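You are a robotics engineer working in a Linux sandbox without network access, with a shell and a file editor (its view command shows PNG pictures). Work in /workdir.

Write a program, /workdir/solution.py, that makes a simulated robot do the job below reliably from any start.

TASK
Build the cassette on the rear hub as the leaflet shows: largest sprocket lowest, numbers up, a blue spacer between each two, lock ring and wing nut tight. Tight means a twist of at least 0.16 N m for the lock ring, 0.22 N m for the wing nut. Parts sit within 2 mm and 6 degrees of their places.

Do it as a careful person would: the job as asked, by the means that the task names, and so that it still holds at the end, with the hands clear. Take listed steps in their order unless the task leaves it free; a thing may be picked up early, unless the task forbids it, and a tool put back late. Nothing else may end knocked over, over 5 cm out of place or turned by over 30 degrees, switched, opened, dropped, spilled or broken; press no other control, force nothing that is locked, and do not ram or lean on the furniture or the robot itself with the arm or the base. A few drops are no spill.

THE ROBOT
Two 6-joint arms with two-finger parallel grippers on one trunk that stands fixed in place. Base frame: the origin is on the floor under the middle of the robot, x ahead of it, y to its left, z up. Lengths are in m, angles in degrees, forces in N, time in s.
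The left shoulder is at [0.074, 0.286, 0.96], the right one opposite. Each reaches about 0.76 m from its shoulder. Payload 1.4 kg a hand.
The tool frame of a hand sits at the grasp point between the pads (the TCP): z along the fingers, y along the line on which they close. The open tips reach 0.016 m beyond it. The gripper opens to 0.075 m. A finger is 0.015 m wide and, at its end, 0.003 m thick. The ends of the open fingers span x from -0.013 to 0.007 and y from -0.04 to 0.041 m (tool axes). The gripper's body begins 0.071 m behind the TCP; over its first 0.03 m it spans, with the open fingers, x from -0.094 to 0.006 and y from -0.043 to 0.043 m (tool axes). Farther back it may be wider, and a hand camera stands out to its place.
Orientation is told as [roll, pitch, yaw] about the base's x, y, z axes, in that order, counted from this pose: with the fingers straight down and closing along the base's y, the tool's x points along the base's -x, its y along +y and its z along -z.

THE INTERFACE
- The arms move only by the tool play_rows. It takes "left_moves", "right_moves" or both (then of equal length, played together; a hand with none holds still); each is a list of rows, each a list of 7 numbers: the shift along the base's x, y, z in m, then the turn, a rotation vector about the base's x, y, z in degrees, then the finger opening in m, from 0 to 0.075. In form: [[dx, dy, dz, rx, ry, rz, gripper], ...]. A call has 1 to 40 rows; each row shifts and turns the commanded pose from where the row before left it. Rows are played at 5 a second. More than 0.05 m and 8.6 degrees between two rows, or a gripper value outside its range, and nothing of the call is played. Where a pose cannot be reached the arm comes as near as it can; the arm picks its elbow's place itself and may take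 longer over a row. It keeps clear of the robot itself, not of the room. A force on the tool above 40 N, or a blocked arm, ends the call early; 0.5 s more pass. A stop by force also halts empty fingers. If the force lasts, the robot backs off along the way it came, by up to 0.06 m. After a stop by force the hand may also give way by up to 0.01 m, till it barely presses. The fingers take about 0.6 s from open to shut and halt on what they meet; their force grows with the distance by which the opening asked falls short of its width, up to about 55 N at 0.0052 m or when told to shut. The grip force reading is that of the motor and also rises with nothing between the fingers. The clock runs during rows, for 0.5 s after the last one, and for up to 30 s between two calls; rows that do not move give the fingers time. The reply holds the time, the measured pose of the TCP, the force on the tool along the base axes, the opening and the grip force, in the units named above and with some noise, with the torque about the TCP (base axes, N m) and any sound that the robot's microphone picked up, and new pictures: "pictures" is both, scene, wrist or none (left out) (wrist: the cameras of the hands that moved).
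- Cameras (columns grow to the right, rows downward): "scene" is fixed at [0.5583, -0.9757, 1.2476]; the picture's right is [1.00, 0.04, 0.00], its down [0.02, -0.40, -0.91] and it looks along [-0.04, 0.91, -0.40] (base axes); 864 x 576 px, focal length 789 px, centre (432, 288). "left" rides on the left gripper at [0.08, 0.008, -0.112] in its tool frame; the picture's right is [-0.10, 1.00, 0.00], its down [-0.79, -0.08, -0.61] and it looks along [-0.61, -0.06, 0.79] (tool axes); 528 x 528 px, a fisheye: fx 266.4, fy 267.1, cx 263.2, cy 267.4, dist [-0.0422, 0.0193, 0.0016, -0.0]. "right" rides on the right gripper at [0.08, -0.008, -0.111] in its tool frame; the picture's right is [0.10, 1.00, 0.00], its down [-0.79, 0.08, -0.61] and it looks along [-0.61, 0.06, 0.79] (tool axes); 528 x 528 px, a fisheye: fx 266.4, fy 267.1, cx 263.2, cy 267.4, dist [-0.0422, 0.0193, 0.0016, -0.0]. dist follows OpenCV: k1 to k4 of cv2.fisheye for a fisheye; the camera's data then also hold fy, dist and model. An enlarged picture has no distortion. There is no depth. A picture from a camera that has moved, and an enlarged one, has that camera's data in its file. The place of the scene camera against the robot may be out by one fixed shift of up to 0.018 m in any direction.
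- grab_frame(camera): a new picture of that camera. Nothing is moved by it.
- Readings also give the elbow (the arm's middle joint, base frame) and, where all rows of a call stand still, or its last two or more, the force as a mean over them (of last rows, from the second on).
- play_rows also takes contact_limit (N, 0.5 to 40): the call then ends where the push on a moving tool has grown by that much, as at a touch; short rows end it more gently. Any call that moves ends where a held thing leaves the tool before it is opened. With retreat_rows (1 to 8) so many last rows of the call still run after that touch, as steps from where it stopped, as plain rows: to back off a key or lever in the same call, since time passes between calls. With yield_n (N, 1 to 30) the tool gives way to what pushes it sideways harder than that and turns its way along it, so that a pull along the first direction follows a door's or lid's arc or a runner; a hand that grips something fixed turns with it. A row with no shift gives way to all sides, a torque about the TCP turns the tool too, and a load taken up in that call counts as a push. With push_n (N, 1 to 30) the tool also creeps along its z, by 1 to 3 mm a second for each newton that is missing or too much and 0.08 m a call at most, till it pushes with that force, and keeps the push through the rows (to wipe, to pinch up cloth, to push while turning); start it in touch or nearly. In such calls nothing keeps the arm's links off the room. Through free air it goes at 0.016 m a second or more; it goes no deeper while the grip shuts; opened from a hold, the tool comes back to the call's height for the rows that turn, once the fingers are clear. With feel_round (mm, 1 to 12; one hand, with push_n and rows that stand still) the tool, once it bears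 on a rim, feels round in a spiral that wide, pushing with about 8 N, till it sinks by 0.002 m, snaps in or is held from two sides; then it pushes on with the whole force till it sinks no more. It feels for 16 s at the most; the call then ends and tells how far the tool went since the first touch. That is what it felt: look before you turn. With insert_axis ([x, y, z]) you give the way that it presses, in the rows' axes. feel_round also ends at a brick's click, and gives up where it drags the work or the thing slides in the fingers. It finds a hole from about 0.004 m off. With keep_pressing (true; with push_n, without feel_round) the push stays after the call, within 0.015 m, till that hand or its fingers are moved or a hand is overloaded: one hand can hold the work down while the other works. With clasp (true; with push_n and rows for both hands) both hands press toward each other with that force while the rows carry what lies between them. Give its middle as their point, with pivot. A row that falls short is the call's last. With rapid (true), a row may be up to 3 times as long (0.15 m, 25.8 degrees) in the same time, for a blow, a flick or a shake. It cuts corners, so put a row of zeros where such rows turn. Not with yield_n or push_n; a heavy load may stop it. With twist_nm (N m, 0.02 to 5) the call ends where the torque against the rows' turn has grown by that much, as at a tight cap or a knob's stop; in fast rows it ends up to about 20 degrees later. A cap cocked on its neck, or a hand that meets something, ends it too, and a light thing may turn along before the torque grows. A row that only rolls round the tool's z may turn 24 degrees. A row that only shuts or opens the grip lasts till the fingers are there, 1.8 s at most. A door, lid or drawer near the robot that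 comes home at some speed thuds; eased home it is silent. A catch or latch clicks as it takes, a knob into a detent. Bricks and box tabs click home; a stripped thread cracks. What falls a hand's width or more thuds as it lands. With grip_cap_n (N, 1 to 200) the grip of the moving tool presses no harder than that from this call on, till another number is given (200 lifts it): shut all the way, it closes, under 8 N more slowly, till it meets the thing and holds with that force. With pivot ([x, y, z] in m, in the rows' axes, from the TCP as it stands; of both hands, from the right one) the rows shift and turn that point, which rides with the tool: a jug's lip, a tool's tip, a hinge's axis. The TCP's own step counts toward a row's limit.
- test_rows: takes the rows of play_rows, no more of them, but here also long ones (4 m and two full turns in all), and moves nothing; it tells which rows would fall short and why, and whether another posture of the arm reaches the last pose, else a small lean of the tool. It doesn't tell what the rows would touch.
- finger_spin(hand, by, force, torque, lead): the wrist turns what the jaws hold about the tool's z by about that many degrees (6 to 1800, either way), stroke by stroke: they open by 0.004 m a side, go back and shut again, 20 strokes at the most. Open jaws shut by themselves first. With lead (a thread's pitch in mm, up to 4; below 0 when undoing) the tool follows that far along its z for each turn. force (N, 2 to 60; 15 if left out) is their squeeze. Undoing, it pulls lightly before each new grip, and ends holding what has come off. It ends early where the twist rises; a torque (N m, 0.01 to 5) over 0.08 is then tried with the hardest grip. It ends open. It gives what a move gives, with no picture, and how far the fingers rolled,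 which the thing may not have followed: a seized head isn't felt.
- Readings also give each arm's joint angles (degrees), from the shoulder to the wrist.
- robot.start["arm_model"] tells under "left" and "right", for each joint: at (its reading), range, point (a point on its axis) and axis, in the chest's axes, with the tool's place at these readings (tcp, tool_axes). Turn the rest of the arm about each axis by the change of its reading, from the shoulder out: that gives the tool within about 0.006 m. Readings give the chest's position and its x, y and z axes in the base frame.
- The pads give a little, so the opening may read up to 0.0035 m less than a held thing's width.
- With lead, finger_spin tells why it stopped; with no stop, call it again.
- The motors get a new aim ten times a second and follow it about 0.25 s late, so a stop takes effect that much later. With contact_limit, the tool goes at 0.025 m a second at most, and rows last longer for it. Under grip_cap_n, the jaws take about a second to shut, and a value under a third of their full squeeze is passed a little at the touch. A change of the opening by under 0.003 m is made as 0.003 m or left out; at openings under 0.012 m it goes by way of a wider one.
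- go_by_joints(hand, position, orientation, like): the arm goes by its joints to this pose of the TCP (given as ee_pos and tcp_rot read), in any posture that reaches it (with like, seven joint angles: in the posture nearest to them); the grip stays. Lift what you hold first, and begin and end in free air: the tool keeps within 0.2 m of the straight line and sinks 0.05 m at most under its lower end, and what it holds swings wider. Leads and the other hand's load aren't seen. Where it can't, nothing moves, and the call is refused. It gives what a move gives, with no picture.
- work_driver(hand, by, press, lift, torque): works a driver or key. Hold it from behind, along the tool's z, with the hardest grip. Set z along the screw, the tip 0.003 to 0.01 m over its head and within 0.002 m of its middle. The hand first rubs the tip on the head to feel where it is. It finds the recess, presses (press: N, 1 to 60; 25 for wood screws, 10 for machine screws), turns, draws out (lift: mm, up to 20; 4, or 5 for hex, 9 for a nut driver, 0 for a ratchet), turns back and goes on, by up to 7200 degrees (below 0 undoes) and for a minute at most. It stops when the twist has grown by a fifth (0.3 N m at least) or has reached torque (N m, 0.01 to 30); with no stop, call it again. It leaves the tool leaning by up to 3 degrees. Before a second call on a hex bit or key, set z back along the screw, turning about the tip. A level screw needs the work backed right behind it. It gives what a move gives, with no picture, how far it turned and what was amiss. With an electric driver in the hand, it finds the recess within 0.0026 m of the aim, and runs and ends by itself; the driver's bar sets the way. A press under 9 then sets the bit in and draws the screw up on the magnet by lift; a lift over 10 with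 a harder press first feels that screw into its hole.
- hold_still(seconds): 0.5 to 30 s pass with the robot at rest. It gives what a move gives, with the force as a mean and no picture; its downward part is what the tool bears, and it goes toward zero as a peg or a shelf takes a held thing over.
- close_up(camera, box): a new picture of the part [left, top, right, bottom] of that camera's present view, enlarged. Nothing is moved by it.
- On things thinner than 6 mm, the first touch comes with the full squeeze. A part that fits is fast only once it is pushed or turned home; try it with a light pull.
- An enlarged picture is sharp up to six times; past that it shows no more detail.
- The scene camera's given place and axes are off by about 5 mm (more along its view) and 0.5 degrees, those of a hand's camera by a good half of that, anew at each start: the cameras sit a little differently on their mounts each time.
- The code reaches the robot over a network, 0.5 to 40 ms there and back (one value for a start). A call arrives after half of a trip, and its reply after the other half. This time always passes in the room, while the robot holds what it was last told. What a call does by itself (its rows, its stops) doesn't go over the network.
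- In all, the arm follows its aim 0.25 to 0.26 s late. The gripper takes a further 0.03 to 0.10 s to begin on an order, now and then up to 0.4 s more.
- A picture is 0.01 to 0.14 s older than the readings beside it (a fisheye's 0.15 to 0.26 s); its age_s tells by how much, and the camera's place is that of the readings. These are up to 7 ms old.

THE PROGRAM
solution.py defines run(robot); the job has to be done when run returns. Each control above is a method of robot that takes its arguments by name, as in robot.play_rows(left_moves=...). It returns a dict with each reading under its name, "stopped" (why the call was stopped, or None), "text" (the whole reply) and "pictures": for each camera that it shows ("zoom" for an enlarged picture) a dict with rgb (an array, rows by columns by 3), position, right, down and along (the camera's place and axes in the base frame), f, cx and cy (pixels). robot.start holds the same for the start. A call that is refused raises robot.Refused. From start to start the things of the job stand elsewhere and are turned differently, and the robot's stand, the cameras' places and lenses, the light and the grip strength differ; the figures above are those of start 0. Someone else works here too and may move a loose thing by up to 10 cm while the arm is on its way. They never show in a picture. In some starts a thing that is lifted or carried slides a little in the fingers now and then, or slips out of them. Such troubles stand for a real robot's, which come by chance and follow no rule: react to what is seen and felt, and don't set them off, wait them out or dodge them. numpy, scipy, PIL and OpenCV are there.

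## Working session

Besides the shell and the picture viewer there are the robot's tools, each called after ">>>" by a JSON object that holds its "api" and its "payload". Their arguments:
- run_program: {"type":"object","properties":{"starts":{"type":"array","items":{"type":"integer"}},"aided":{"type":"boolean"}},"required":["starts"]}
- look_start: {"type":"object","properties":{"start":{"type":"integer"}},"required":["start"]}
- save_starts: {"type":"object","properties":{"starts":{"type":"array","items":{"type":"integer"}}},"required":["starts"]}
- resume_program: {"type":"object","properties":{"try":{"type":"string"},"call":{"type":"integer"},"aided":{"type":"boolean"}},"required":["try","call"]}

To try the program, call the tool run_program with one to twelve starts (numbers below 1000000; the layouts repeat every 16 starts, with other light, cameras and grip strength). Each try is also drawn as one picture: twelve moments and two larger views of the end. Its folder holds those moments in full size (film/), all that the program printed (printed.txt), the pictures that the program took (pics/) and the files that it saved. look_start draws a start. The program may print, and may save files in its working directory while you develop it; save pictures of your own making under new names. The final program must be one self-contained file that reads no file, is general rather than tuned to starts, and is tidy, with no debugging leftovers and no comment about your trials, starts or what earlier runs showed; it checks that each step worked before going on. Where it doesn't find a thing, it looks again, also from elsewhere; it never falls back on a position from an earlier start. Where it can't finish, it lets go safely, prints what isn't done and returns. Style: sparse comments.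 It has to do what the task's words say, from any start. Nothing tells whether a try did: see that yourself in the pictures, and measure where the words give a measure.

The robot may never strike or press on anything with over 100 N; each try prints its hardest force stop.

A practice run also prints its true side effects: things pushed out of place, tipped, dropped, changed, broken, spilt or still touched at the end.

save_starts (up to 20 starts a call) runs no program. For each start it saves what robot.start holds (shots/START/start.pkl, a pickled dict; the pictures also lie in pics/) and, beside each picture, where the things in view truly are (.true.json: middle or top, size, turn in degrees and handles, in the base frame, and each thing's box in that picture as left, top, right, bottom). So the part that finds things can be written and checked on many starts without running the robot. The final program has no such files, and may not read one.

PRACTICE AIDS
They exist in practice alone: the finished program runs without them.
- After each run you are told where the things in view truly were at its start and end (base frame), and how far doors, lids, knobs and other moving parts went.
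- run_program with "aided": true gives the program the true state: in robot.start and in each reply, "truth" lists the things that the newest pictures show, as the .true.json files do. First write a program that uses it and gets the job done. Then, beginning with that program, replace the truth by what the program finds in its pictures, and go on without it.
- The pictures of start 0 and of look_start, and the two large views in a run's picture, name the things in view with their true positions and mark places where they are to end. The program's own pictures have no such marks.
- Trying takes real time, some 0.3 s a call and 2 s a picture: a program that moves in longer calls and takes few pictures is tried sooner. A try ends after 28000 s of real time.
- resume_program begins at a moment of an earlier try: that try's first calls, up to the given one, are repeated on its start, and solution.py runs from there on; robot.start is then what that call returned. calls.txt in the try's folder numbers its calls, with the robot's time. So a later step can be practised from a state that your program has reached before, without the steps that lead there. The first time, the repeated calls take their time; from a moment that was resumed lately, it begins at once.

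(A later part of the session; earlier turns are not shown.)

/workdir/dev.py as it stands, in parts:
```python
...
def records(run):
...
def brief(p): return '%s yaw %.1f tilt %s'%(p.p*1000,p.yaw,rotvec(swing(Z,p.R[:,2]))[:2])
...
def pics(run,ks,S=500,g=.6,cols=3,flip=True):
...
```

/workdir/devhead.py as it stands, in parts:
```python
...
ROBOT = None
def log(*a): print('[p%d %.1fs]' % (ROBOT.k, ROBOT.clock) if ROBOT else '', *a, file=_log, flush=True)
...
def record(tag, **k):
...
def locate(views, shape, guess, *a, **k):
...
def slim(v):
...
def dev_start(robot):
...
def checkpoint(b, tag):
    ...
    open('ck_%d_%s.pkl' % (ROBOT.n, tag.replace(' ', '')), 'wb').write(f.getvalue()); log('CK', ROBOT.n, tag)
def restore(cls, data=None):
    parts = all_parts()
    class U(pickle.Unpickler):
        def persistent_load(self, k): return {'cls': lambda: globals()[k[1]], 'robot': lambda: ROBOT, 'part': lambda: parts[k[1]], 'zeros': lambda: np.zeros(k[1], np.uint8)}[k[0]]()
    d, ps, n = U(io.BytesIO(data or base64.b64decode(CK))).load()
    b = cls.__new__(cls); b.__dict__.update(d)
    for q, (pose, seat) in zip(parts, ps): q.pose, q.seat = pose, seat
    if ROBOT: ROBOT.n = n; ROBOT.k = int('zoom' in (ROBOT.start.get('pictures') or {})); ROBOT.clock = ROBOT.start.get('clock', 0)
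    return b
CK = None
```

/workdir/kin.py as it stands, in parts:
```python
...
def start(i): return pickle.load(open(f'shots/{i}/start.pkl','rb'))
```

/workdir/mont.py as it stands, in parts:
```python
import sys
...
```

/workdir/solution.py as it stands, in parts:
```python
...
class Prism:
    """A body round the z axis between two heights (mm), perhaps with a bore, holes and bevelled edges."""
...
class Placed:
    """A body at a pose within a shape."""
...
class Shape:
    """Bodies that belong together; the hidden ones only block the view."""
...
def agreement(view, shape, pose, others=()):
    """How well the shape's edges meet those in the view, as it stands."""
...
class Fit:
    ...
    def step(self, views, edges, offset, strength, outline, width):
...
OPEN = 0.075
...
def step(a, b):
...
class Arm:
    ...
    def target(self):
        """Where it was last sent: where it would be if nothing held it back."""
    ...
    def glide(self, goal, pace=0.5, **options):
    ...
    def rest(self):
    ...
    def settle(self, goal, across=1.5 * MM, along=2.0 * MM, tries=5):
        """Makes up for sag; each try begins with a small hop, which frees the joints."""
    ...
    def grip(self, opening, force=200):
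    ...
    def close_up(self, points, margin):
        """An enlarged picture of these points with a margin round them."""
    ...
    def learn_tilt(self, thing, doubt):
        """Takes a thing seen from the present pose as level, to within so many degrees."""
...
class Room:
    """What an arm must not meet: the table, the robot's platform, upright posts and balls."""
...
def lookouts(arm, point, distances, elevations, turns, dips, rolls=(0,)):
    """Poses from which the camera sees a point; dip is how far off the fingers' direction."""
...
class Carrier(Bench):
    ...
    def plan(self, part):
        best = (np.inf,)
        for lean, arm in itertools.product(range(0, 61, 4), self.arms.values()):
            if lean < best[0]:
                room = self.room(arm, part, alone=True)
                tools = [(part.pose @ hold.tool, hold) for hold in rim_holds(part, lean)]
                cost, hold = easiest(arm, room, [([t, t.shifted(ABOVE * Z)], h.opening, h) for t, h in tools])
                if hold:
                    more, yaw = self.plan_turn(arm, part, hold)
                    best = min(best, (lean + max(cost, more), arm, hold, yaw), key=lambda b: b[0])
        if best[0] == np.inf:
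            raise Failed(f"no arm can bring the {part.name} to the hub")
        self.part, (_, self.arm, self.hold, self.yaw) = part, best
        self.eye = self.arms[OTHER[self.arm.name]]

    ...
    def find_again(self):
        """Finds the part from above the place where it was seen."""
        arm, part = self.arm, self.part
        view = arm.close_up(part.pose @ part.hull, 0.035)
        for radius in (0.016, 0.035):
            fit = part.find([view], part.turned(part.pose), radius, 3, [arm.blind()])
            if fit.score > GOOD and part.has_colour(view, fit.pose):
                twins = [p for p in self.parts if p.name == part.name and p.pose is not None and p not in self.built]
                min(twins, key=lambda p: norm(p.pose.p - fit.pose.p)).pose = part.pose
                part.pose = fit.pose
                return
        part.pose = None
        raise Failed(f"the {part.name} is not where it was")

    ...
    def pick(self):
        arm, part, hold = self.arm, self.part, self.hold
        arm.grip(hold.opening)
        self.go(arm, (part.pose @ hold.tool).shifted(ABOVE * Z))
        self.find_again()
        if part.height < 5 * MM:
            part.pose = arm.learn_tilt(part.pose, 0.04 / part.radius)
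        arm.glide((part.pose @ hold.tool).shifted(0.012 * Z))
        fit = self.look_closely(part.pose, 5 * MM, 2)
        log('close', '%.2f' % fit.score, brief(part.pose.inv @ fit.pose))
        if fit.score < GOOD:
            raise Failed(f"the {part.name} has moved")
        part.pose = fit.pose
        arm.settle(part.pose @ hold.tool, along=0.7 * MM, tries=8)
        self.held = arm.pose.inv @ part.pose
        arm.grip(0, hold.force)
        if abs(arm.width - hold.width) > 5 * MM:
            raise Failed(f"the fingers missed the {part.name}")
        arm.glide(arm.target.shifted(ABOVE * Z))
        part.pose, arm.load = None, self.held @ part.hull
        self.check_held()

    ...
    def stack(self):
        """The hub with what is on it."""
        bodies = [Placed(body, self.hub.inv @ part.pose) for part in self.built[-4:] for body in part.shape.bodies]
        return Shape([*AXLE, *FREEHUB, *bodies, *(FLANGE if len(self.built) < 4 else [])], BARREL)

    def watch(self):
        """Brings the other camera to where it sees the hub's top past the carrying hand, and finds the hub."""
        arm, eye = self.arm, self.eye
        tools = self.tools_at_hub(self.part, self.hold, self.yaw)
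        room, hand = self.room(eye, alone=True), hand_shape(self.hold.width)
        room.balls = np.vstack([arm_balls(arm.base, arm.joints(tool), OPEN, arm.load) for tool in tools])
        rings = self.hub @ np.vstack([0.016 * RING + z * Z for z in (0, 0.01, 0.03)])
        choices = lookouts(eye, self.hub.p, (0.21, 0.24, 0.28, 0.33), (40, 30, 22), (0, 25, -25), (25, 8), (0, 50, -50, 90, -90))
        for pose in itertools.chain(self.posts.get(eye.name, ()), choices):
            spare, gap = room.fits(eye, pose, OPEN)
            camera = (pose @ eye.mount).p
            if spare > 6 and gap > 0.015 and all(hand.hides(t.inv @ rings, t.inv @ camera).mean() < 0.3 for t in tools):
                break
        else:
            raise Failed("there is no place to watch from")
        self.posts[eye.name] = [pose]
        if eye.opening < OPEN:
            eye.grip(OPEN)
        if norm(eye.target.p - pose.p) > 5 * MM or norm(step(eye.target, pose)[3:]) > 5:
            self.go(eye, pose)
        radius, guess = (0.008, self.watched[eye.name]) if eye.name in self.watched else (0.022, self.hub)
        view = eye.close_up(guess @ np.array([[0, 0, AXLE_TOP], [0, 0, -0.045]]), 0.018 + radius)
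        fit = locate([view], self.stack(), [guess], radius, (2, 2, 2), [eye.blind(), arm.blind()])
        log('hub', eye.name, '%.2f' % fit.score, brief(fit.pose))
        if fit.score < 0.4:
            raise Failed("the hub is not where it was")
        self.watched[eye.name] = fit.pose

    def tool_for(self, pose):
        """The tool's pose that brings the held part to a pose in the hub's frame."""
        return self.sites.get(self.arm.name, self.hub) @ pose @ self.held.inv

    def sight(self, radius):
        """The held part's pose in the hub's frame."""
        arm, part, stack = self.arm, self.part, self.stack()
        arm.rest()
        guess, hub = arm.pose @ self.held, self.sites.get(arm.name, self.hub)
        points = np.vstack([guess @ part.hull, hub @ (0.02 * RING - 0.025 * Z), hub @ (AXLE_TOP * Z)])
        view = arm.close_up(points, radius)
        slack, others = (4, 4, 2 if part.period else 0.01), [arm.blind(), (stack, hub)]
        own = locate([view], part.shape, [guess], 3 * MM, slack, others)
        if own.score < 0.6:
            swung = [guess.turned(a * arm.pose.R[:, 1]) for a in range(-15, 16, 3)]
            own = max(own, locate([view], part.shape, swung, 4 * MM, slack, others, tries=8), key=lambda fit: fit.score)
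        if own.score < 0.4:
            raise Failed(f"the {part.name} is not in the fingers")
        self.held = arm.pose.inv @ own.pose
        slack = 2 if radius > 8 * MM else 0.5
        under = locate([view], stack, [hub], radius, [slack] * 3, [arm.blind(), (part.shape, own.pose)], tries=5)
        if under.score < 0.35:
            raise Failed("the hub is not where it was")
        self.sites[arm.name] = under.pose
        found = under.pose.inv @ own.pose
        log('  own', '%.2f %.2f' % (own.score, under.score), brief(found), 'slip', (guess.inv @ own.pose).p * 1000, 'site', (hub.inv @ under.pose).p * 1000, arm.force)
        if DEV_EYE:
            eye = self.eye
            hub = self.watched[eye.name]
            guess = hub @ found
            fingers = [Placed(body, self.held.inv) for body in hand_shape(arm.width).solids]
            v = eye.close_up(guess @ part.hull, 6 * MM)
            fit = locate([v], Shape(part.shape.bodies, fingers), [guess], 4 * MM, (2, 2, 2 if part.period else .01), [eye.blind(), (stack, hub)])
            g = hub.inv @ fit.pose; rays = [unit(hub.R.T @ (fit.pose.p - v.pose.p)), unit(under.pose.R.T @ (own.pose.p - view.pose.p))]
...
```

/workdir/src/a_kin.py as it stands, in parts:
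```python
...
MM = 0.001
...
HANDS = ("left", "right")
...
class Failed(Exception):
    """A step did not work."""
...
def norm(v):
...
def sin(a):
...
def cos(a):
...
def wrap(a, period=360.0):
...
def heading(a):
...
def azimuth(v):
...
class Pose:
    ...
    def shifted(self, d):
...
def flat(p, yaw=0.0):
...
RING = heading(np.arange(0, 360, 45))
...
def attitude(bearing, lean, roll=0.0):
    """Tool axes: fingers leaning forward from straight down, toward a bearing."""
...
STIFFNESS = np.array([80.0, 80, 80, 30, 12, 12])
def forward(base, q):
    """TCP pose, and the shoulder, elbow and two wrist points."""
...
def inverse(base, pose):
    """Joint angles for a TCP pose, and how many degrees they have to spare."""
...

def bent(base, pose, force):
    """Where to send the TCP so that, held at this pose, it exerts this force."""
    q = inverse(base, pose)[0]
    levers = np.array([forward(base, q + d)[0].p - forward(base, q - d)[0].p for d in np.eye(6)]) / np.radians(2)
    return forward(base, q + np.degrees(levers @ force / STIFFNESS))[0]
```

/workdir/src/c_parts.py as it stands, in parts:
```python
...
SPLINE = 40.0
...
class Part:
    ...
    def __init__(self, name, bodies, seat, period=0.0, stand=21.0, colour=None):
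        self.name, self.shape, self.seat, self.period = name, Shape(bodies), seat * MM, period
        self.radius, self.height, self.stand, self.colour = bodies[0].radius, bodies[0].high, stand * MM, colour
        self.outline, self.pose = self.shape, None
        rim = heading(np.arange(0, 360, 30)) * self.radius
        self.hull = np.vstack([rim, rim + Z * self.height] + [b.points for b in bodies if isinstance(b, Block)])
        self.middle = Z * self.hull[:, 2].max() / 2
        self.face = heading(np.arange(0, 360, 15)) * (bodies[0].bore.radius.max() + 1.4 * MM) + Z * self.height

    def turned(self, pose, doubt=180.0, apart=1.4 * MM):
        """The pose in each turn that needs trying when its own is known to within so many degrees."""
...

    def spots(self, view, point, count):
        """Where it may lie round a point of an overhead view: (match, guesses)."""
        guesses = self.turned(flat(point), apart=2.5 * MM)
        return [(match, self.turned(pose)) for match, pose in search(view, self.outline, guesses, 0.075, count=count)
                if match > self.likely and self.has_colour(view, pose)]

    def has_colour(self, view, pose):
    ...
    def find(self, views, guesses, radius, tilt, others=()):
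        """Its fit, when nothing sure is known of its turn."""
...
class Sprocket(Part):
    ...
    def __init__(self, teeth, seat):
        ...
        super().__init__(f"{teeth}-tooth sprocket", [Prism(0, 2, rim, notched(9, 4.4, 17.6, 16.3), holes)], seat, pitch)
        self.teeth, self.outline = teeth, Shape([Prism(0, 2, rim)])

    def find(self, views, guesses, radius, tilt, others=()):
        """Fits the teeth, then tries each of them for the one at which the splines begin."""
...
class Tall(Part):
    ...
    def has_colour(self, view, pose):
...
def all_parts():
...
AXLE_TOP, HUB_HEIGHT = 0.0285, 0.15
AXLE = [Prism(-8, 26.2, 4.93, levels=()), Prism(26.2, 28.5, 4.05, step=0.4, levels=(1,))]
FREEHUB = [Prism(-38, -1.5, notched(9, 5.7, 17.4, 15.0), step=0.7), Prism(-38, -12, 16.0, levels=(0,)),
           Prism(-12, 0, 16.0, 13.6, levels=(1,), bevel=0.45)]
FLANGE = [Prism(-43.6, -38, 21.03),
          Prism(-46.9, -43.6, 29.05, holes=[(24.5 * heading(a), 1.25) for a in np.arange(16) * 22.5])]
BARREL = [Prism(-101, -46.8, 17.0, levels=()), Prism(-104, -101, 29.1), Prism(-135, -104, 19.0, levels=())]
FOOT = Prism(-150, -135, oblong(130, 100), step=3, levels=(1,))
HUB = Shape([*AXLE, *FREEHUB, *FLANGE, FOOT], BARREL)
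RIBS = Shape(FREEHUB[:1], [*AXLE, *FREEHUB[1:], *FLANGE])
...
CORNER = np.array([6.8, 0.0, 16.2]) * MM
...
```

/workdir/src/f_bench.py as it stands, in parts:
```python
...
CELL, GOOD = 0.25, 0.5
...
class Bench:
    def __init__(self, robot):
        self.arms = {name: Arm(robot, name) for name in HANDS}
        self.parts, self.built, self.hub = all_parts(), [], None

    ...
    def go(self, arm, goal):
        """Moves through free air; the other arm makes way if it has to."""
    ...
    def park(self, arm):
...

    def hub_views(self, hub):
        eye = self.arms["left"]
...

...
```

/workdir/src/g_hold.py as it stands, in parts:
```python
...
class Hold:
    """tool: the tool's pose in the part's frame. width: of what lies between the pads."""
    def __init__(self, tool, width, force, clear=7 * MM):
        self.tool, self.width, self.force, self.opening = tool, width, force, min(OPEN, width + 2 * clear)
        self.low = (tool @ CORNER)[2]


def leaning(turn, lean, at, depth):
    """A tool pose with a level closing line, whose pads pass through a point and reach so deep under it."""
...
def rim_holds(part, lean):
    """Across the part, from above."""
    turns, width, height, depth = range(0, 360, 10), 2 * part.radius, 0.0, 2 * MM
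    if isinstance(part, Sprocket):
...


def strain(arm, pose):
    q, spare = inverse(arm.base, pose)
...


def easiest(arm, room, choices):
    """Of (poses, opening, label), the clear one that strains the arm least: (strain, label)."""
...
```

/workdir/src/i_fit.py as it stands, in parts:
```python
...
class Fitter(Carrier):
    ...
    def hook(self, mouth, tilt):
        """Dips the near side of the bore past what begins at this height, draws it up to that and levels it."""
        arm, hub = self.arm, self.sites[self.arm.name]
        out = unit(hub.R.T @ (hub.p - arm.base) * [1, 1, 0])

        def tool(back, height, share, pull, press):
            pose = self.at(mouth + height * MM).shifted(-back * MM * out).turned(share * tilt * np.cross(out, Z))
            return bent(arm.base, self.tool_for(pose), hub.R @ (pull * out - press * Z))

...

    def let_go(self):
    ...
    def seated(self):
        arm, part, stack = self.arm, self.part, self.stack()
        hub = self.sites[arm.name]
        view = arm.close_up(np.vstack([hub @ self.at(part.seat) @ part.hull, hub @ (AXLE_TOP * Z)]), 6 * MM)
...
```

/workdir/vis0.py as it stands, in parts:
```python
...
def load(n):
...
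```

View /workdir/start0/pics/000_scene.png

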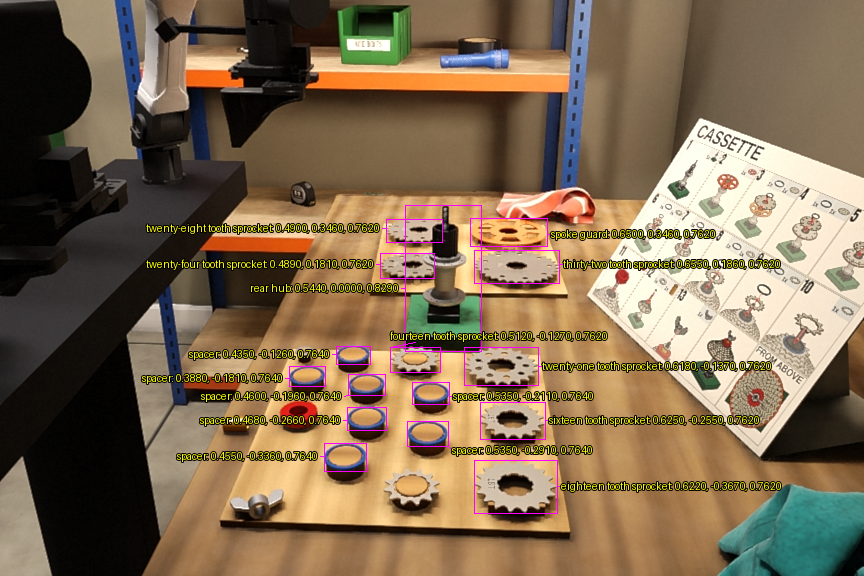

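```bash
cd /workdir && cat dev.py show.py | cut -c1-220; ls runs/022_start2 runs/022_start2/pics | head -40
```

```text
"""offline helpers"""
import os,glob,json,pickle,sys,time
import numpy as np, cv2
from PIL import Image
_src=''.join(open(f).read() for f in sorted(glob.glob('/workdir/src/[a-x]_*.py')))
exec(compile(_src,'solution_src','exec'))
from mont import mont
np.set_printoptions(precision=2,suppress=True,linewidth=170)
def loadpic(n):
    n=n.replace('.png','')
    c=pickle.load(open(n+'.pkl','rb')) if os.path.exists(n+'.pkl') else json.load(open(n+'.json'))
    c['rgb']=np.array(Image.open(n+'.png').convert('RGB')); return c
def loadview(n):
    c=loadpic(n); return View(c,camera_pose(c))
def overlay(view,items,k=2,gamma=1.0,crop=None):
    im=(255*(view.rgb/255.)**gamma).astype(np.uint8)
    im=cv2.resize(im,None,fx=k,fy=k,interpolation=cv2.INTER_CUBIC); al=[]
    for it in items:
        shape,pose=it[:2]; others=it[2] if len(it)>2 else ()
        _,px,n,o=shape.edges(view,pose,others); al.append(px)
        for p,oo in zip(px,o):
            cv2.circle(im,tuple(int(round(x*16)) for x in (p+0.5)*k-0.5),12,(255,0,0) if oo else (0,200,0),-1,cv2.LINE_AA,4)
    if crop and len(np.vstack(al)):
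        px=np.vstack(al)*k; c=(px.max(0)+px.min(0))/2; h=np.ptp(px,axis=0).max()*0.58+6
        M=np.array([[crop/2/h,0,crop/2-c[0]*crop/2/h],[0,crop/2/h,crop/2-c[1]*crop/2/h]])
        im=cv2.warpAffine(im,M,(crop,crop),flags=cv2.INTER_AREA)
    return im
def truth(i):
    T={}
    for c in ['scene','left','right']:
        for t in json.load(open(f'/workdir/shots/{i}/pics/000_{c}.true.json'))['things']:
            T[(t['name'],tuple(t['centre']))]=t
    return list(T.values())
def groups(items,sh,span=5,rq=0.5):
    """items: (view,pose[,others]); prints radial/height residual for each circle or silhouette of the model"""
    G={}
    for it in items:
        v,pose=it[:2]
        P,px,n,o=sh.edges(v,pose,it[2] if len(it)>2 else ())
        off,st=edge_peaks(cv2.GaussianBlur(v.rgb.astype(np.float32),(0,0),0.8),px,n,span)
        b=(st/(1+(off/(.7*span))**2)**2).argmax(1); r=np.arange(len(P)); m=off[r,b]; s=st[r,b]
        gr,gz=[((v.project(pose@(P+MM*d))-px)*n).sum(1) for d in (unit(P*[1,1,0]),Z)]
        lv=np.array(sorted({round(x*1000,2) for bb in sh.bodies if hasattr(bb,'low') for x in (bb.low,bb.high)}))
        for p,*row in zip(P*1000,gr,gz,m,s):
            z=round(p[2],2) if len(lv) and abs(lv-p[2]).min()<1e-3 else 999
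            G.setdefault((z,round(np.hypot(*p[:2])/rq)*rq),[]).append(row)
    for k in sorted(G):
        A=np.array(G[k]); ok=A[:,3]>.3
        if len(A)<15*len(items)/4 : continue
        if ok.sum()<10: print(k,'n',len(A),'not seen'); continue
        B=A[ok]; w=np.ones(len(B))
        for _ in range(10):
            x=np.linalg.solve((B[:,:2].T*w)@B[:,:2]+np.eye(2)*3,(B[:,:2].T*w)@B[:,2]); e=B[:,2]-B[:,:2]@x; w=1/(1+(e/.8)**2)**2
        print(k,'n',len(A),'seen %.2f'%(np.sum(abs(e)<1)/len(A)),'dr %.2f dz %.2f'%tuple(x))
class Up(pickle.Unpickler):
    def persistent_load(self,k): return globals()[k[1]] if k[0]=='cls' else k[1]
def records(run):
    u=Up(open(run+'/rec.pkl','rb')); out=[]
    while True:
        try: out.append(u.load())
        except (EOFError,pickle.UnpicklingError): return out
def fat(run,d):
    v=View.__new__(View); v.__dict__.update(d); v.rgb=np.array(Image.open(picfiles(run)[d["rgb"]-1]).convert('RGB')); v.smooth=cv2.GaussianBlur(v.rgb.astype(np.float32),(0,0),.8); return v
def brief(p): return '%s yaw %.1f tilt %s'%(p.p*1000,p.yaw,rotvec(swing(Z,p.R[:,2]))[:2])
def picfiles(run): return sorted((f for f in glob.glob(run+'/pics/*_zoom.png') if not os.path.basename(f).startswith('000_')),key=lambda f:int(os.path.basename(f).split('_')[0]))
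def cells014(st):
    run=f'runs/014_start{st}'; R=records(run); out=[]
    for f in picfiles(run):
        c=json.load(open(f[:-3]+'json'))
        for r in R:
            if abs(c['f']-r['view']['focal'][0])<.01 and abs(c['cx']-r['view']['centre'][0])<.01 and norm(r['view']['pose'].p-c['position'])<.02:
                d=dict(r['view']); d['rgb']=picfiles(run).index(f)+1; out.append((fat(run,d),r['cell'],r['blind']))
    return out
def log(*a): print(*a)
def record(*a,**k): pass
def offline(run,cls=None,name='state.pkl'):
    d=pickle.load(open(run+'/'+name,'rb')); cls=cls or Carrier
    class R: pass
    st=pickle.load(open('/workdir/shots/0/start.pkl','rb')); r=R(); r.start=st; b=cls(r)
    for p,x in zip(b.parts,d['parts']): p.pose=None if x is None else Pose(*x)
    b.hub=Pose(*d['hub'])
    for n,a in b.arms.items():
        e=d['arms'][n]; a.base=e['base']; a.offset=e['offset']; a.mount=Pose(*e['mount']); a.read=Pose(*e['read']); a.aim=Pose(*e['aim'])
    return b
def rehome(v,hub):
    w=View.__new__(View); w.__dict__.update(v.__dict__); w.pose=hub.inv@v.pose; return w
def polarity(items,sh,span=3):
    """residual (px) against the brightness step along the normal"""
    M=[]
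    for it in items:
        v,pose=it[:2]; P,px,n,o=sh.edges(v,pose,it[2] if len(it)>2 else ())
        off,st=edge_peaks(v.smooth,px,n,span); b=(st/(1+(off/2)**2)**2).argmax(1); r=np.arange(len(P)); m=off[r,b]; s=st[r,b]
        a,c=[sample(v.smooth,(px+(m+d)[:,None]*n)[None])[0].mean(1) for d in (-2.5,2.5)]
        M.append(np.c_[m,a,c,o][(s>.6)&(abs(m)<2)])
    M=np.vstack(M); d=np.log((M[:,2]+5)/(M[:,1]+5))
    for lo,hi in ((-9,-1.2),(-1.2,-.6),(-.6,-.2),(.2,.6),(.6,1.2),(1.2,9)):
        k=(d>lo)&(d<hi)&(M[:,3]>0)
        if k.sum()>20: print('  outside/inside log ratio',lo,hi,'n',k.sum(),'median %.2f'%np.median(M[k,0]))
Prism.bevel=0.0

def pics(run,ks,S=500,g=.6,cols=3,flip=True):
    F=picfiles(run); ims=[]
    for k in ks:
        im=(255*(np.array(Image.open(F[k-1 if k>0 else k]).convert('RGB'))/255.)**g).astype(np.uint8)
        im=cv2.resize((im[::-1,::-1] if flip else im).copy(),(S,S),interpolation=cv2.INTER_AREA); cv2.putText(im,'p%d'%k,(4,16),0,.55,(255,255,0),2); ims.append(im)
    mont(ims,'/tmp/m.png',min(cols,len(ims)),1)
def pairs(run,ks,where='seated'):
    R=[r for r in records(run) if r['tag']=='locate' and r['where'].startswith(where)]; out=[]
    for k in ks:
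        a=[r for r in R if r['views'][0]['rgb']==k]; hub=[r for r in a if len(r['shape'].solids)>len(r['shape'].bodies)][-1]; own=[r for r in a if len(r['shape'].solids)==len(r['shape'].bodies)][-1]
        out.append((rehome(fat(run,own['views'][0]),hub['pose']),hub['pose'].inv@own['pose'],[(hub['shape'],Pose())]))
    rays=[unit(p.p-v.pose.p) for v,p,_ in out]; I=[np.eye(3)-np.outer(r,r) for r in rays]; t=np.linalg.solve(sum(I),sum(i@o[1].p for i,o in zip(I,out)))
    print('tri',t*1e3,'scale',[round(norm(t-v.pose.p)/norm(q.p-v.pose.p),3) for v,q,_ in out],'miss %.2f'%(norm(I[0]@(out[0][1].p-t))*1e3))
    return out,Pose(t,out[0][1].R)
"""show.py run [sel] : list locate records; with indices draws overlays to /tmp/m.png"""
from dev import *
run=sys.argv[1]; R=[r for r in records(run) if r['tag']=='locate']
def others(r): return r['k'].get('others',r['a'][2] if len(r['a'])>2 else ())
sel=[]
for a in sys.argv[2:]:
    if a[0]=='p': lo,hi=(a[1:].split(':')*2)[:2]; sel+=[k for k,r in enumerate(R) if int(lo)<=r['views'][0]['rgb']<=int(hi)]
    elif ':' in a: sel+=list(range(len(R)))[slice(*[int(x) if x else None for x in a.split(':')])]
    elif a[0]=='<': sel+=[k for k,r in enumerate(R) if r['score']<float(a[1:])]
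    else: sel.append(int(a)%len(R))
for k in sel or range(len(R)):
    r=R[k]; print(k,'p%d'%r['views'][0]['rgb'],r['where'],'r%.0f'%(r['shape'].radius*1e3),'%.2f'%r['score'],brief(r['pose']))
if sel and not os.environ.get('NOPIC'):
    ims=[]; S=int(os.environ.get('S',400))
    for k in sel:
        r=R[k]
        for d in r['views']:
            im=cv2.resize(overlay(fat(run,d),[(r['shape'],r['pose'],others(r))],2,.7,S if os.environ.get('CROP') else None),(S,S),interpolation=cv2.INTER_AREA); cv2.putText(im,'%d p%d %.2f'%(k,d['rgb'],r['score']),(4,16)
    mont(ims,'/tmp/m.png',min(len(ims),1600//S),1)
runs/022_start2:
calls.txt
ck_72_survey.pkl
ck_91_brought.pkl
film
film.png
log.txt
pics
printed.txt
rec.pkl
solution.py

runs/022_start2/pics:
000_left.json
000_left.png
000_right.json
000_right.png
000_scene.json
000_scene.png
004_zoom.json
004_zoom.png
008_zoom.json
008_zoom.png
009_zoom.json
009_zoom.png
010_zoom.json
010_zoom.png
011_zoom.json
011_zoom.png
012_zoom.json
012_zoom.png
013_zoom.json
013_zoom.png
018_zoom.json
018_zoom.png
019_zoom.json
019_zoom.png
020_zoom.json
020_zoom.png
021_zoom.json
```

```bash
cd /workdir && cat > /tmp/f.py <<'E'
from dev import *
R=[r for r in records('runs/022_start2') if r['tag']=='locate' and r['shape'].radius>0.036 and r['score']>.5 and 'scan' in r['where']]
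ks=[]
for r in R:
    if r['views'][0]['rgb'] not in ks: ks.append(r['views'][0]['rgb']); print(r['views'][0]['rgb'],r['shape'].radius,brief(r['pose']))
pics('runs/022_start2',ks[:6],S=480)
E
python3 - < /tmp/f.py
```

```text
12 0.0685 [590.67 528.86 755.48] yaw 0.0 tilt [ 0.31 -0.  ]
```

View /tmp/m.png

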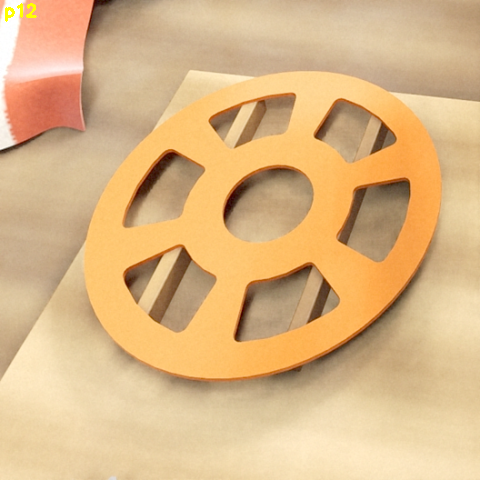

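```bash
cd /workdir && cat > /tmp/f.py <<'E'
from dev import *
R=[r for r in records('runs/022_start2') if r['tag']=='locate' and 0.068>r['shape'].radius>0.036 and r['score']>.4]
ks=[]
for r in R:
    if r['views'][0]['rgb'] not in ks: ks.append(r['views'][0]['rgb']); print(r['views'][0]['rgb'],r['shape'].radius,brief(r['pose']))
pics('runs/022_start2',ks[:6],S=400)
E
python3 - < /tmp/f.py
```

```text
6 0.05896441711691622 [412.12 530.11 752.74] yaw -0.6 tilt [0.77 3.46]
7 0.05089923960468147 [404.46 365.6  750.45] yaw -0.6 tilt [0.82 3.48]
13 0.06701236523513014 [587.18 366.07 757.99] yaw -0.9 tilt [0.24 0.01]
26 0.04485536398778333 [567.36  61.71 758.54] yaw -5.4 tilt [-0.41  0.18]
47 0.038818192567962075 [ 577.51 -163.74  767.08] yaw 9.8 tilt [-0.04 -0.87]
```

View /tmp/m.png

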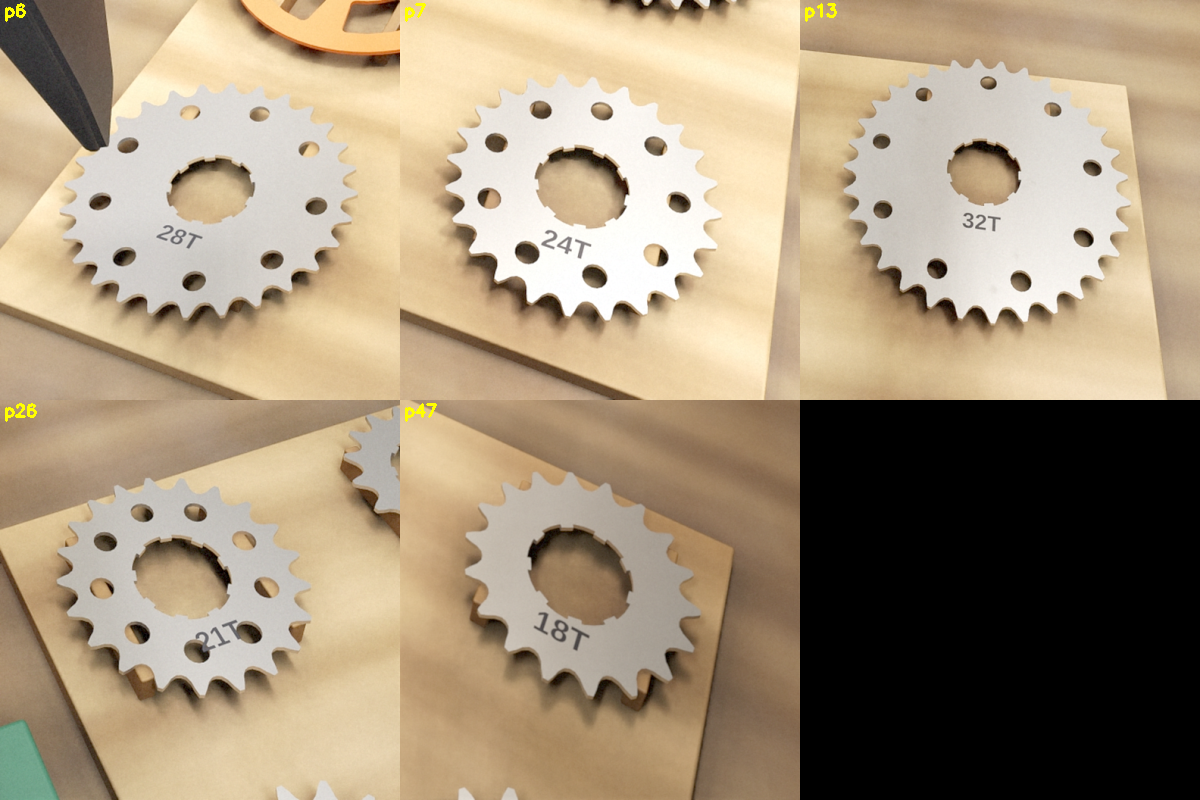

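```bash
cd /workdir && cat > /tmp/f.py <<'E'
from dev import *
hubs=[(.544,0),(.54,.05),(.49,.2),(.49,.15),(.44,.15),(.575,.15),(.39,.15),(.49,.1),(.49,.05)]
base=np.array([.06,-.3,.96])
for h in hubs:
    c=np.array([*h,.89]); bearing=azimuth(c-base); out=[]
    for R in (.066,.0385):
      row=[]
      for da in (-60,-40,-20,0,20,40,60):
        a=bearing+da; s=[]
        for lean in (60,90,97):
            Rm=attitude(a,lean,-90); p=Pose(c-Rm[:,2]*(R+.004),Rm); q,sp=inverse(base,p); s.append(sp)
        row.append('%d:%s'%(da,'/'.join('%d'%x for x in s)))
      print(h,R,' '.join(row))
Rm=attitude(0,90,-90); print(Rm); print(inverse(base,Pose((.55,-.3,.89),Rm)))
E
python3 - < /tmp/f.py
```

```text
(0.544, 0) 0.066 -60:-13/-4/-24 -40:26/15/-2 -20:38/3/-10 0:31/-5/-17 20:15/-5/-18 40:-6/3/-15 60:-42/-3/-33
(0.544, 0) 0.0385 -60:-5/-1/-12 -40:25/19/2 -20:36/7/-5 0:31/0/-11 20:15/0/-13 40:-4/6/-10 60:-37/0/-22
(0.54, 0.05) 0.066 -60:-46/-3/-19 -40:22/17/3 -20:35/8/-5 0:31/0/-12 20:15/0/-13 40:-6/7/-10 60:-40/-2/-24
(0.54, 0.05) 0.0385 -60:-41/-1/-9 -40:20/20/7 -20:32/12/0 0:31/4/-6 20:16/4/-8 40:-3/10/-5 60:-35/0/-14
(0.49, 0.2) 0.066 -60:-142/-35/-86 -40:6/19/16 -20:24/20/7 0:30/11/0 20:15/11/0 40:-4/19/3 60:-36/0/0
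(0.49, 0.2) 0.0385 -60:-139/-43/-82 -40:2/15/12 -20:21/24/13 0:28/16/6 20:16/16/5 40:-2/22/7 60:-32/2/4
(0.49, 0.15) 0.066 -60:-86/-2/-40 -40:16/18/9 -20:31/13/0 0:31/4/-6 20:15/4/-7 40:-5/12/-4 60:-38/-1/-14
(0.49, 0.15) 0.0385 -60:-82/0/-31 -40:14/21/14 -20:28/17/5 0:30/10/0 20:16/9/-2 40:-3/15/0 60:-34/1/-5
(0.44, 0.15) 0.066 -60:-39/-4/-20 -40:22/16/1 -20:36/7/-6 0:31/-1/-13 20:15/-1/-14 40:-6/6/-11 60:-40/-2/-26
(0.44, 0.15) 0.0385 -60:-34/-1/-9 -40:21/19/6 -20:33/11/-1 0:31/3/-7 20:16/3/-9 40:-3/9/-6 60:-35/0/-15
(0.575, 0.15) 0.066 -60:-181/-72/-120 -40:-13/13/9 -20:20/24/13 0:28/16/5 20:15/16/4 40:-3/24/8 60:-35/0/3
(0.575, 0.15) 0.0385 -60:-179/-81/-118 -40:-27/8/5 -20:16/24/18 0:24/21/11 20:16/21/10 40:-1/26/13 60:-31/3/5
(0.39, 0.15) 0.066 -60:0/-5/-27 -40:28/15/-4 -20:40/1/-12 0:31/-7/-20 20:15/-7/-21 40:-7/1/-17 60:-43/-4/-38
(0.39, 0.15) 0.0385 -60:2/-2/-13 -40:27/18/0 -20:38/5/-7 0:31/-1/-13 20:15/-2/-15 40:-4/3/-13 60:-37/0/-25
(0.49, 0.1) 0.066 -60:-37/-4/-20 -40:23/16/1 -20:36/6/-6 0:31/-1/-13 20:15/-1/-15 40:-6/6/-11 60:-41/-2/-26
(0.49, 0.1) 0.0385 -60:-31/-1/-9 -40:21/19/6 -20:33/11/-1 0:31/3/-7 20:16/2/-9 40:-3/9/-7 60:-36/0/-16
(0.49, 0.05) 0.066 -60:1/-5/-28 -40:28/15/-5 -20:40/1/-13 0:31/-8/-20 20:15/-8/-22 40:-7/0/-18 60:-43/-4/-39
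(0.49, 0.05) 0.0385 -60:3/-2/-14 -40:27/17/-1 -20:38/5/-8 0:31/-2/-14 20:15/-3/-16 40:-4/3/-13 60:-38/-1/-26
[[-0. -0.  1.]
 [-1.  0.  0.]
 [-0. -1. -0.]]
(array([  7.74,  47.23, 137.67, -94.89,  -7.74, -90.  ]), np.float64(-6.892812127525559))
```

```bash
cd /workdir && cat > mk.sh <<'E'
#!/bin/sh
# mk.sh exp.py [checkpoint files] : build an experiment solution
cd /workdir; cat src/[a-x]_*.py devhead.py "$1" > solution.py; shift
for f in "$@"; do echo "CK.append('$(base64 -w0 $f)')" >> solution.py; done
python3 -c "import ast;ast.parse(open('solution.py').read())"
E
python3 - <<'E'
import re
s=open('/workdir/devhead.py').read()
i=s.index('def restore(')
s=s[:i]+'''def restore(cls, data=None):
    best = None
    for k, c in enumerate([data] if data else [base64.b64decode(c) for c in CK]):
        parts = all_parts()
        class U(pickle.Unpickler):
            def persistent_load(self, k): return {'cls': lambda: globals()[k[1]], 'robot': lambda: ROBOT, 'part': lambda: parts[k[1]], 'zeros': lambda: np.zeros(k[1], np.uint8)}[k[0]]()
        d, ps, n = U(io.BytesIO(c)).load()
        e = sum(norm(a.read.p - ROBOT.start[h + '_ee_pos']) for h, a in d['arms'].items())
        if best is None or e < best[0]: best = e, d, ps, n, parts
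    e, d, ps, n, parts = best
    b = cls(RealStart(d)); b.__dict__.update(d)
    for q, (pose, seat) in zip(parts, ps): q.pose = pose
    ROBOT.n = n; ROBOT.k = int('zoom' in (ROBOT.start.get('pictures') or {})); ROBOT.clock = ROBOT.start.get('clock', 0)
    return b
class RealStart:
    def __init__(self, d):
        self.start = dict(ROBOT.start, pictures={h: a.lens for h, a in d['arms'].items()})
        self.start.setdefault('chest position', np.zeros(3)); self.start.setdefault('chest axes', np.eye(3))
        for h in HANDS:
            for k, v in (('_tcp_rot', [0, 0, 0]), ('_ee_pos', [.3, 0, 1]), ('_width', .07), ('_wrist_force', [0] * 3), ('_wrist_torque', [0] * 3)): self.start.setdefault(h + k, v)
CK = []
'''
open('/workdir/devhead.py','w').write(s)

s=open('/workdir/src/a_kin.py').read()
i=s.index('def bent(')
s=s[:i]+'''def bent(base, pose, force, at):
    """Where to send the TCP so that, held at this pose, it exerts this force at a point."""
    q, at = inverse(base, pose)[0], pose.inv @ at
    levers = np.array([forward(base, q + d)[0] @ at - forward(base, q - d)[0] @ at for d in np.eye(6)]) / np.radians(2)
    return forward(base, q + np.degrees(levers @ force / STIFFNESS))[0]
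'''
open('/workdir/src/a_kin.py','w').write(s)

s=open('/workdir/src/f_bench.py').read()
s=s.replace("self.parts, self.built, self.hub = all_parts(), [], None","self.parts, self.built, self.hub, self.post = all_parts(), [], None, None")
i=s.index('    def hub_views(')
s=s[:i]+'''    def take_post(self, point):
        """Brings the left camera to where it sees all of a hub whose top is at this point."""
        eye = self.arms["left"]
        room = self.room(eye, alone=True)
        for pose in lookouts(eye, point - 0.04 * Z, (0.3, 0.34, 0.38), (45, 40, 35), (0, 25, -25), [12]):
            spare, gap = room.fits(eye, pose, OPEN)
            if spare > 6 and gap > 0.015:
                if norm(eye.target.p - pose.p) > 0.01 or norm(step(eye.target, pose)[3:]) > 3:
                    self.go(eye, pose)
                return eye
        return None

    def hub_views(self, hub):
        eye = self.arms["left"]
        return [eye.close_up(hub @ np.array([[0, 0, AXLE_TOP], [0, 0, -0.045]]), 0.03),
                eye.close_up(hub @ (0.08 * RING + FOOT.high * Z), 0.01)]

    def find_hub(self, guess):
        eye = self.take_post(guess.p)
        if eye is None:
            return
        views, blind = self.hub_views(guess), [eye.blind()]
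        turns = [guess.turned(Z * (quarter + turn)) for quarter in (0, 90) for turn in range(-9, 10, 3)]
        foot = locate(views[1:], Shape([FOOT], BARREL), turns, 0.03, (1, 1, 3), blind, tries=5).pose
        fits = [locate(views, HUB, [foot @ flat(0 * Z, a)], 0.012, (3, 3, 2), blind) for a in (0, 180)]
        fit = max(fits, key=lambda fit: fit.score + 2 * agreement(views[0], RIBS, fit.pose, blind))
        if fit.score > 0.4:
            self.hub = eye.learn_tilt(fit.pose, 0.3)
'''
s=s.replace("self.parts, self.built, self.hub, self.post = all_parts(), [], None, None","self.parts, self.built, self.hub = all_parts(), [], None")
open('/workdir/src/f_bench.py','w').write(s)

s=open('/workdir/src/g_hold.py').read()
s=s.replace("        self.low = (tool @ CORNER)[2]\n","")
s=s.replace("2 * part.radius, 0.0, 2 * MM","2 * part.radius, 0.0, 3 * MM")
s=s.replace('''def strain(''','''def bore_holds(part, lean):
    """With one finger in the bore and the other at the rim."""
    sides, inner, outer = range(0, 360, 20), 17.6 * MM, part.radius
    if isinstance(part, Sprocket):
        sides, inner, outer = range(0, 360, 40), 16.3 * MM, outer * cos(10)
    return [Hold(leaning(side + turn, lean, heading(side) * (inner + outer) / 2, 3.5 * MM), outer - inner, 12, 5 * MM)
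            for side in sides for turn in (90, -90)]


def face_hold(part, turn):
    """By the two faces, from the side."""
    depth = min(0.022, part.radius - 0.025)
    at = Z * part.height / 2 - heading(turn) * (part.radius - depth + CORNER[2])
    return Hold(Pose(at, attitude(turn, 90, 90)), part.height, 200, 3.5 * MM)


def is_wide(part):
    return part.radius > OPEN / 2


def strain(''')
open('/workdir/src/g_hold.py','w').write(s)
E
cat > src/h_job.py <<'E'


# ---------------------------------------------------------------- fetching a part

ABOVE = 0.045


class Carrier(Bench):
    """The arms disagree by millimetres, so each keeps its own pose of the hub: its site."""

    def __init__(self, robot):
        super().__init__(robot)
        self.arm = self.part = self.hold = self.held = self.yaw = None
        self.sites = {}

    @property
    def site(self):
        return self.sites.get(self.arm.name, self.hub)

    def plan(self, part):
        best = (np.inf,)
        for lean, arm in itertools.product(range(0, 61, 4), self.arms.values()):
            if lean < best[0]:
                room = self.room(arm, part, alone=True)
                holds = bore_holds(part, lean) if is_wide(part) else rim_holds(part, lean)
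                if is_wide(part):
                    holds = [h for h in holds if np.cross(h.tool.p, h.tool.R[:, 0])[2] > 0]
                tools = [(part.pose @ hold.tool, hold) for hold in holds]
                cost, hold = easiest(arm, room, [([t, t.shifted(ABOVE * Z)], h.opening, h) for t, h in tools])
                if hold:
                    more, yaw = self.plan_turn(arm, part, hold)
                    best = min(best, (lean + max(cost, more), arm, hold, yaw), key=lambda b: b[0])
        if best[0] == np.inf:
            raise Failed(f"no arm can bring the {part.name} to the hub")
        self.part, (_, self.arm, self.hold, self.yaw) = part, best

    def plan_turn(self, arm, part, hold):
        heights = (ABOVE, max(part.seat, 0) + 6 * MM)
        turns = np.arange(0, 360, SPLINE if isinstance(part, Sprocket) else 10)
        choices = [([self.hub @ flat(z * Z, yaw) @ hold.tool for z in heights], hold.opening, yaw) for yaw in turns]
        return easiest(arm, Room(self.table, [], []), choices)

    def find_again(self):
        """Finds the part from above the place where it was seen."""
        arm, part = self.arm, self.part
        view = arm.close_up(part.pose @ part.hull, 0.035)
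        for radius in (0.016, 0.035):
            fit = part.find([view], part.turned(part.pose), radius, 3, [arm.blind()])
            if fit.score > GOOD and part.has_colour(view, fit.pose):
                twins = [p for p in self.parts if p.name == part.name and p.pose is not None and p not in self.built]
                min(twins, key=lambda p: norm(p.pose.p - fit.pose.p)).pose = part.pose
                part.pose = part.nearest(fit.pose, part.pose)
                return
        part.pose = None
        raise Failed(f"the {part.name} is not where it was")

    def look_closely(self, pose, radius, tilt):
        arm, part = self.arm, self.part
        view = arm.close_up(pose @ part.hull, radius + 3 * MM)
        return locate([view], part.shape, [pose], radius, (tilt, tilt, 2 if part.period else 0.01), [arm.blind()])

    def pick(self):
        arm, part, hold = self.arm, self.part, self.hold
        arm.grip(hold.opening)
        self.go(arm, (part.pose @ hold.tool).shifted(ABOVE * Z))
        self.find_again()
        if part.height < 5 * MM:
            part.pose = arm.learn_tilt(part.pose, 0.04 / part.radius)
        arm.glide((part.pose @ hold.tool).shifted(0.012 * Z))
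        fit = self.look_closely(part.pose, 5 * MM, 2)
        log('close', '%.2f' % fit.score, brief(part.pose.inv @ fit.pose))
        if fit.score < GOOD:
            raise Failed(f"the {part.name} has moved")
        part.pose = fit.pose
        arm.settle(part.pose @ hold.tool, along=1.0 * MM, tries=8)
        self.held = arm.pose.inv @ part.pose
        arm.grip(0, hold.force)
        if abs(arm.width - hold.width) > 5 * MM:
            raise Failed(f"the fingers missed the {part.name}")
        arm.glide(arm.target.shifted(ABOVE * Z))
        part.pose, arm.load = None, self.held @ part.hull
        self.check_held()

    def check_held(self):
        arm, part = self.arm, self.part
        fit = self.look_closely(arm.pose @ self.held, 4 * MM, 4)
        log('held', '%.2f' % fit.score, brief(self.held.inv @ arm.pose.inv @ fit.pose), 'w %.1f' % (arm.width * 1000), 'corner', (fit.pose.inv @ arm.pose @ CORNER) * 1000)
        if fit.score > GOOD:
            self.held = arm.pose.inv @ fit.pose

    def stack(self, foot=False):
        """The hub with what is on it."""
        bodies = [Placed(body, self.hub.inv @ part.pose) for part in self.built[-4:] for body in part.shape.bodies]
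        lower = [Placed(part.shape.bodies[0], self.hub.inv @ part.pose) for part in self.built[:-4][:1]]
        return Shape([*AXLE, *FREEHUB, *bodies, *FLANGE[:2 * (len(self.built) < 4)], *[FOOT] * foot], BARREL + lower)

    def tool_for(self, pose):
        """The tool's pose that brings the held part to a pose in the hub's frame."""
        return self.site @ pose @ self.held.inv

    def sight(self, radius):
        """The held part's pose in the hub's frame."""
        arm, part, stack = self.arm, self.part, self.stack()
        arm.rest()
        guess, hub = arm.pose @ self.held, self.site
        points = np.vstack([guess @ part.hull, hub @ (0.02 * RING - 0.025 * Z), hub @ (AXLE_TOP * Z)])
        view = arm.close_up(points, radius)
        slack, others = (4, 4, 2 if part.period else 0.01), [arm.blind(), (stack, hub)]
        own = locate([view], part.shape, [guess], 3 * MM, slack, others)
        if own.score < 0.6:
            swung = [guess.turned(a * arm.pose.R[:, 1]) for a in range(-15, 16, 3)]
            own = max(own, locate([view], part.shape, swung, 4 * MM, slack, others, tries=8), key=lambda fit: fit.score)
        if own.score < 0.4:
            raise Failed(f"the {part.name} is not in the fingers")
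        self.held = arm.pose.inv @ own.pose
        slack = 2 if radius > 8 * MM else 0.5
        under = locate([view], stack, [hub], radius, [slack] * 3, [arm.blind(), (part.shape, own.pose)], tries=5)
        if under.score < 0.35:
            raise Failed("the hub is not where it was")
        self.sites[arm.name] = under.pose
        found = under.pose.inv @ own.pose
        log('  own', '%.2f %.2f' % (own.score, under.score), brief(found), 'slip', (guess.inv @ own.pose).p * 1000, 'site', (hub.inv @ under.pose).p * 1000, arm.force)
        return found

    def bring(self):
        first = self.arm.name not in self.sites
        self.go(self.arm, self.tool_for(flat(ABOVE * Z, self.yaw)))
        self.sight(0.022 if first else 0.01)
E
python3 - <<'E'
s=open('/workdir/src/c_parts.py').read()
s=s.replace('''    def spots(self, view, point, count):
        """Where it may lie round''','''    def nearest(self, pose, other):
        """Of the turns that leave it as it is, the one nearest to another pose."""
        off = (pose.inv @ other).yaw
        return pose @ flat(0 * Z, off - wrap(off, self.repeat) if self.repeat else off)

    def spots(self, view, point, count):
        """Where it may lie round''',1)
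s=s.replace("self.outline, self.pose = self.shape, None","self.outline, self.repeat, self.pose = self.shape, period, None")
s=s.replace("self.teeth, self.outline = teeth, Shape([Prism(0, 2, rim)])","self.teeth, self.outline, self.repeat = teeth, Shape([Prism(0, 2, rim)]), 360 / np.gcd(teeth, 9)")
open('/workdir/src/c_parts.py','w').write(s)
s=open('/workdir/src/i_fit.py').read()
s=s.replace("arm, hub = self.arm, self.sites[self.arm.name]","arm, hub = self.arm, self.site").replace("hub = self.sites[arm.name]","hub = self.site")
s=s.replace("hub.R @ (pull * out - press * Z))","hub.R @ (pull * out - press * Z), hub @ pose.p)")
open('/workdir/src/i_fit.py','w').write(s)
E
cat > src/j_wide.py <<'E'


# ---------------------------------------------------------------- plates wider than the jaws

class Plater(Fitter):
    """A finger in its bore keeps a plate off the freehub, so it is hung there and taken again by its faces."""

    def tipped(self, turn, tilt, yaw):
        """A plate that hangs on the freehub's top, its low side toward a turn in the hub's frame."""
        middle = heading(turn) * (17.4 - 17.6 * cos(tilt)) * MM - Z * 16.3 * MM * sin(tilt)
        return flat(middle, yaw).turned(tilt * heading(turn + 90))

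    def plan_side(self):
        """The way that the right hand is to point, in the hub's frame."""
        arm, part = self.arms["right"], self.part
        ahead = azimuth(self.hub.p - arm.base) - self.hub.yaw
        choices = [([self.hub @ pose @ face_hold(part, turn).tool for pose in (self.tipped(turn, 35, 0), Pose())], 0.03, turn)
                   for turn in ahead + np.arange(-20, 51, 5)]
        turn = easiest(arm, Room(self.table, [], []), choices)[1]
        if turn is None:
            raise Failed("the right hand cannot lie level at the hub")
        return turn

    def hang(self):
        arm, turn = self.arm, self.plan_side()
        goal = self.at(6.5 * MM).shifted(4.5 * MM * heading(turn))
        arm.glide(self.tool_for(goal.shifted(8 * MM * Z)))
        self.sight(5 * MM)
        arm.settle(self.tool_for(goal))
        self.sight(4 * MM)
        self.let_go()
E
cat > exp/e17.py <<'E'
def run(robot):
    robot=dev_start(robot); b=restore(Plater)
    try:
        k={.2:0,.15:1,0:7}[round(b.hub.p[1]*20)/20]
        if k==7: g=b.hub; b.hub=None; b.find_hub(g); log(brief(g),brief(b.hub))
        p=b.parts[k]; b.plan(p); arm=b.arm; log('=====',p.name,arm.name,'lean %.0f'%np.degrees(np.arccos(-b.hold.tool.R[2,2])),'yaw',b.yaw,'side',b.plan_side(), (p.pose@b.hold.tool).p-p.pose.p)
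        b.pick(); b.bring(); b.hang()
        arm.close_up(b.hub.p,.08)
        if arm.name=='right': b.park(arm)
        eye=b.take_post(b.hub.p); eye.grip(OPEN); vs=b.hub_views(b.hub); v=eye.close_up(b.hub.p,.08)
        record('hang',views=[slim(x) for x in vs+[v]],hub=b.hub,turn=b.plan_side(),yaw=b.yaw,k=k,blind=eye.blind()); checkpoint(b,'hung')
    except Exception: log(traceback.format_exc())
E
./mk.sh exp/e17.py runs/022_start0/ck_88* runs/022_start7/ck_84* runs/022_start2/ck_72*
```

```text
(no output)
```

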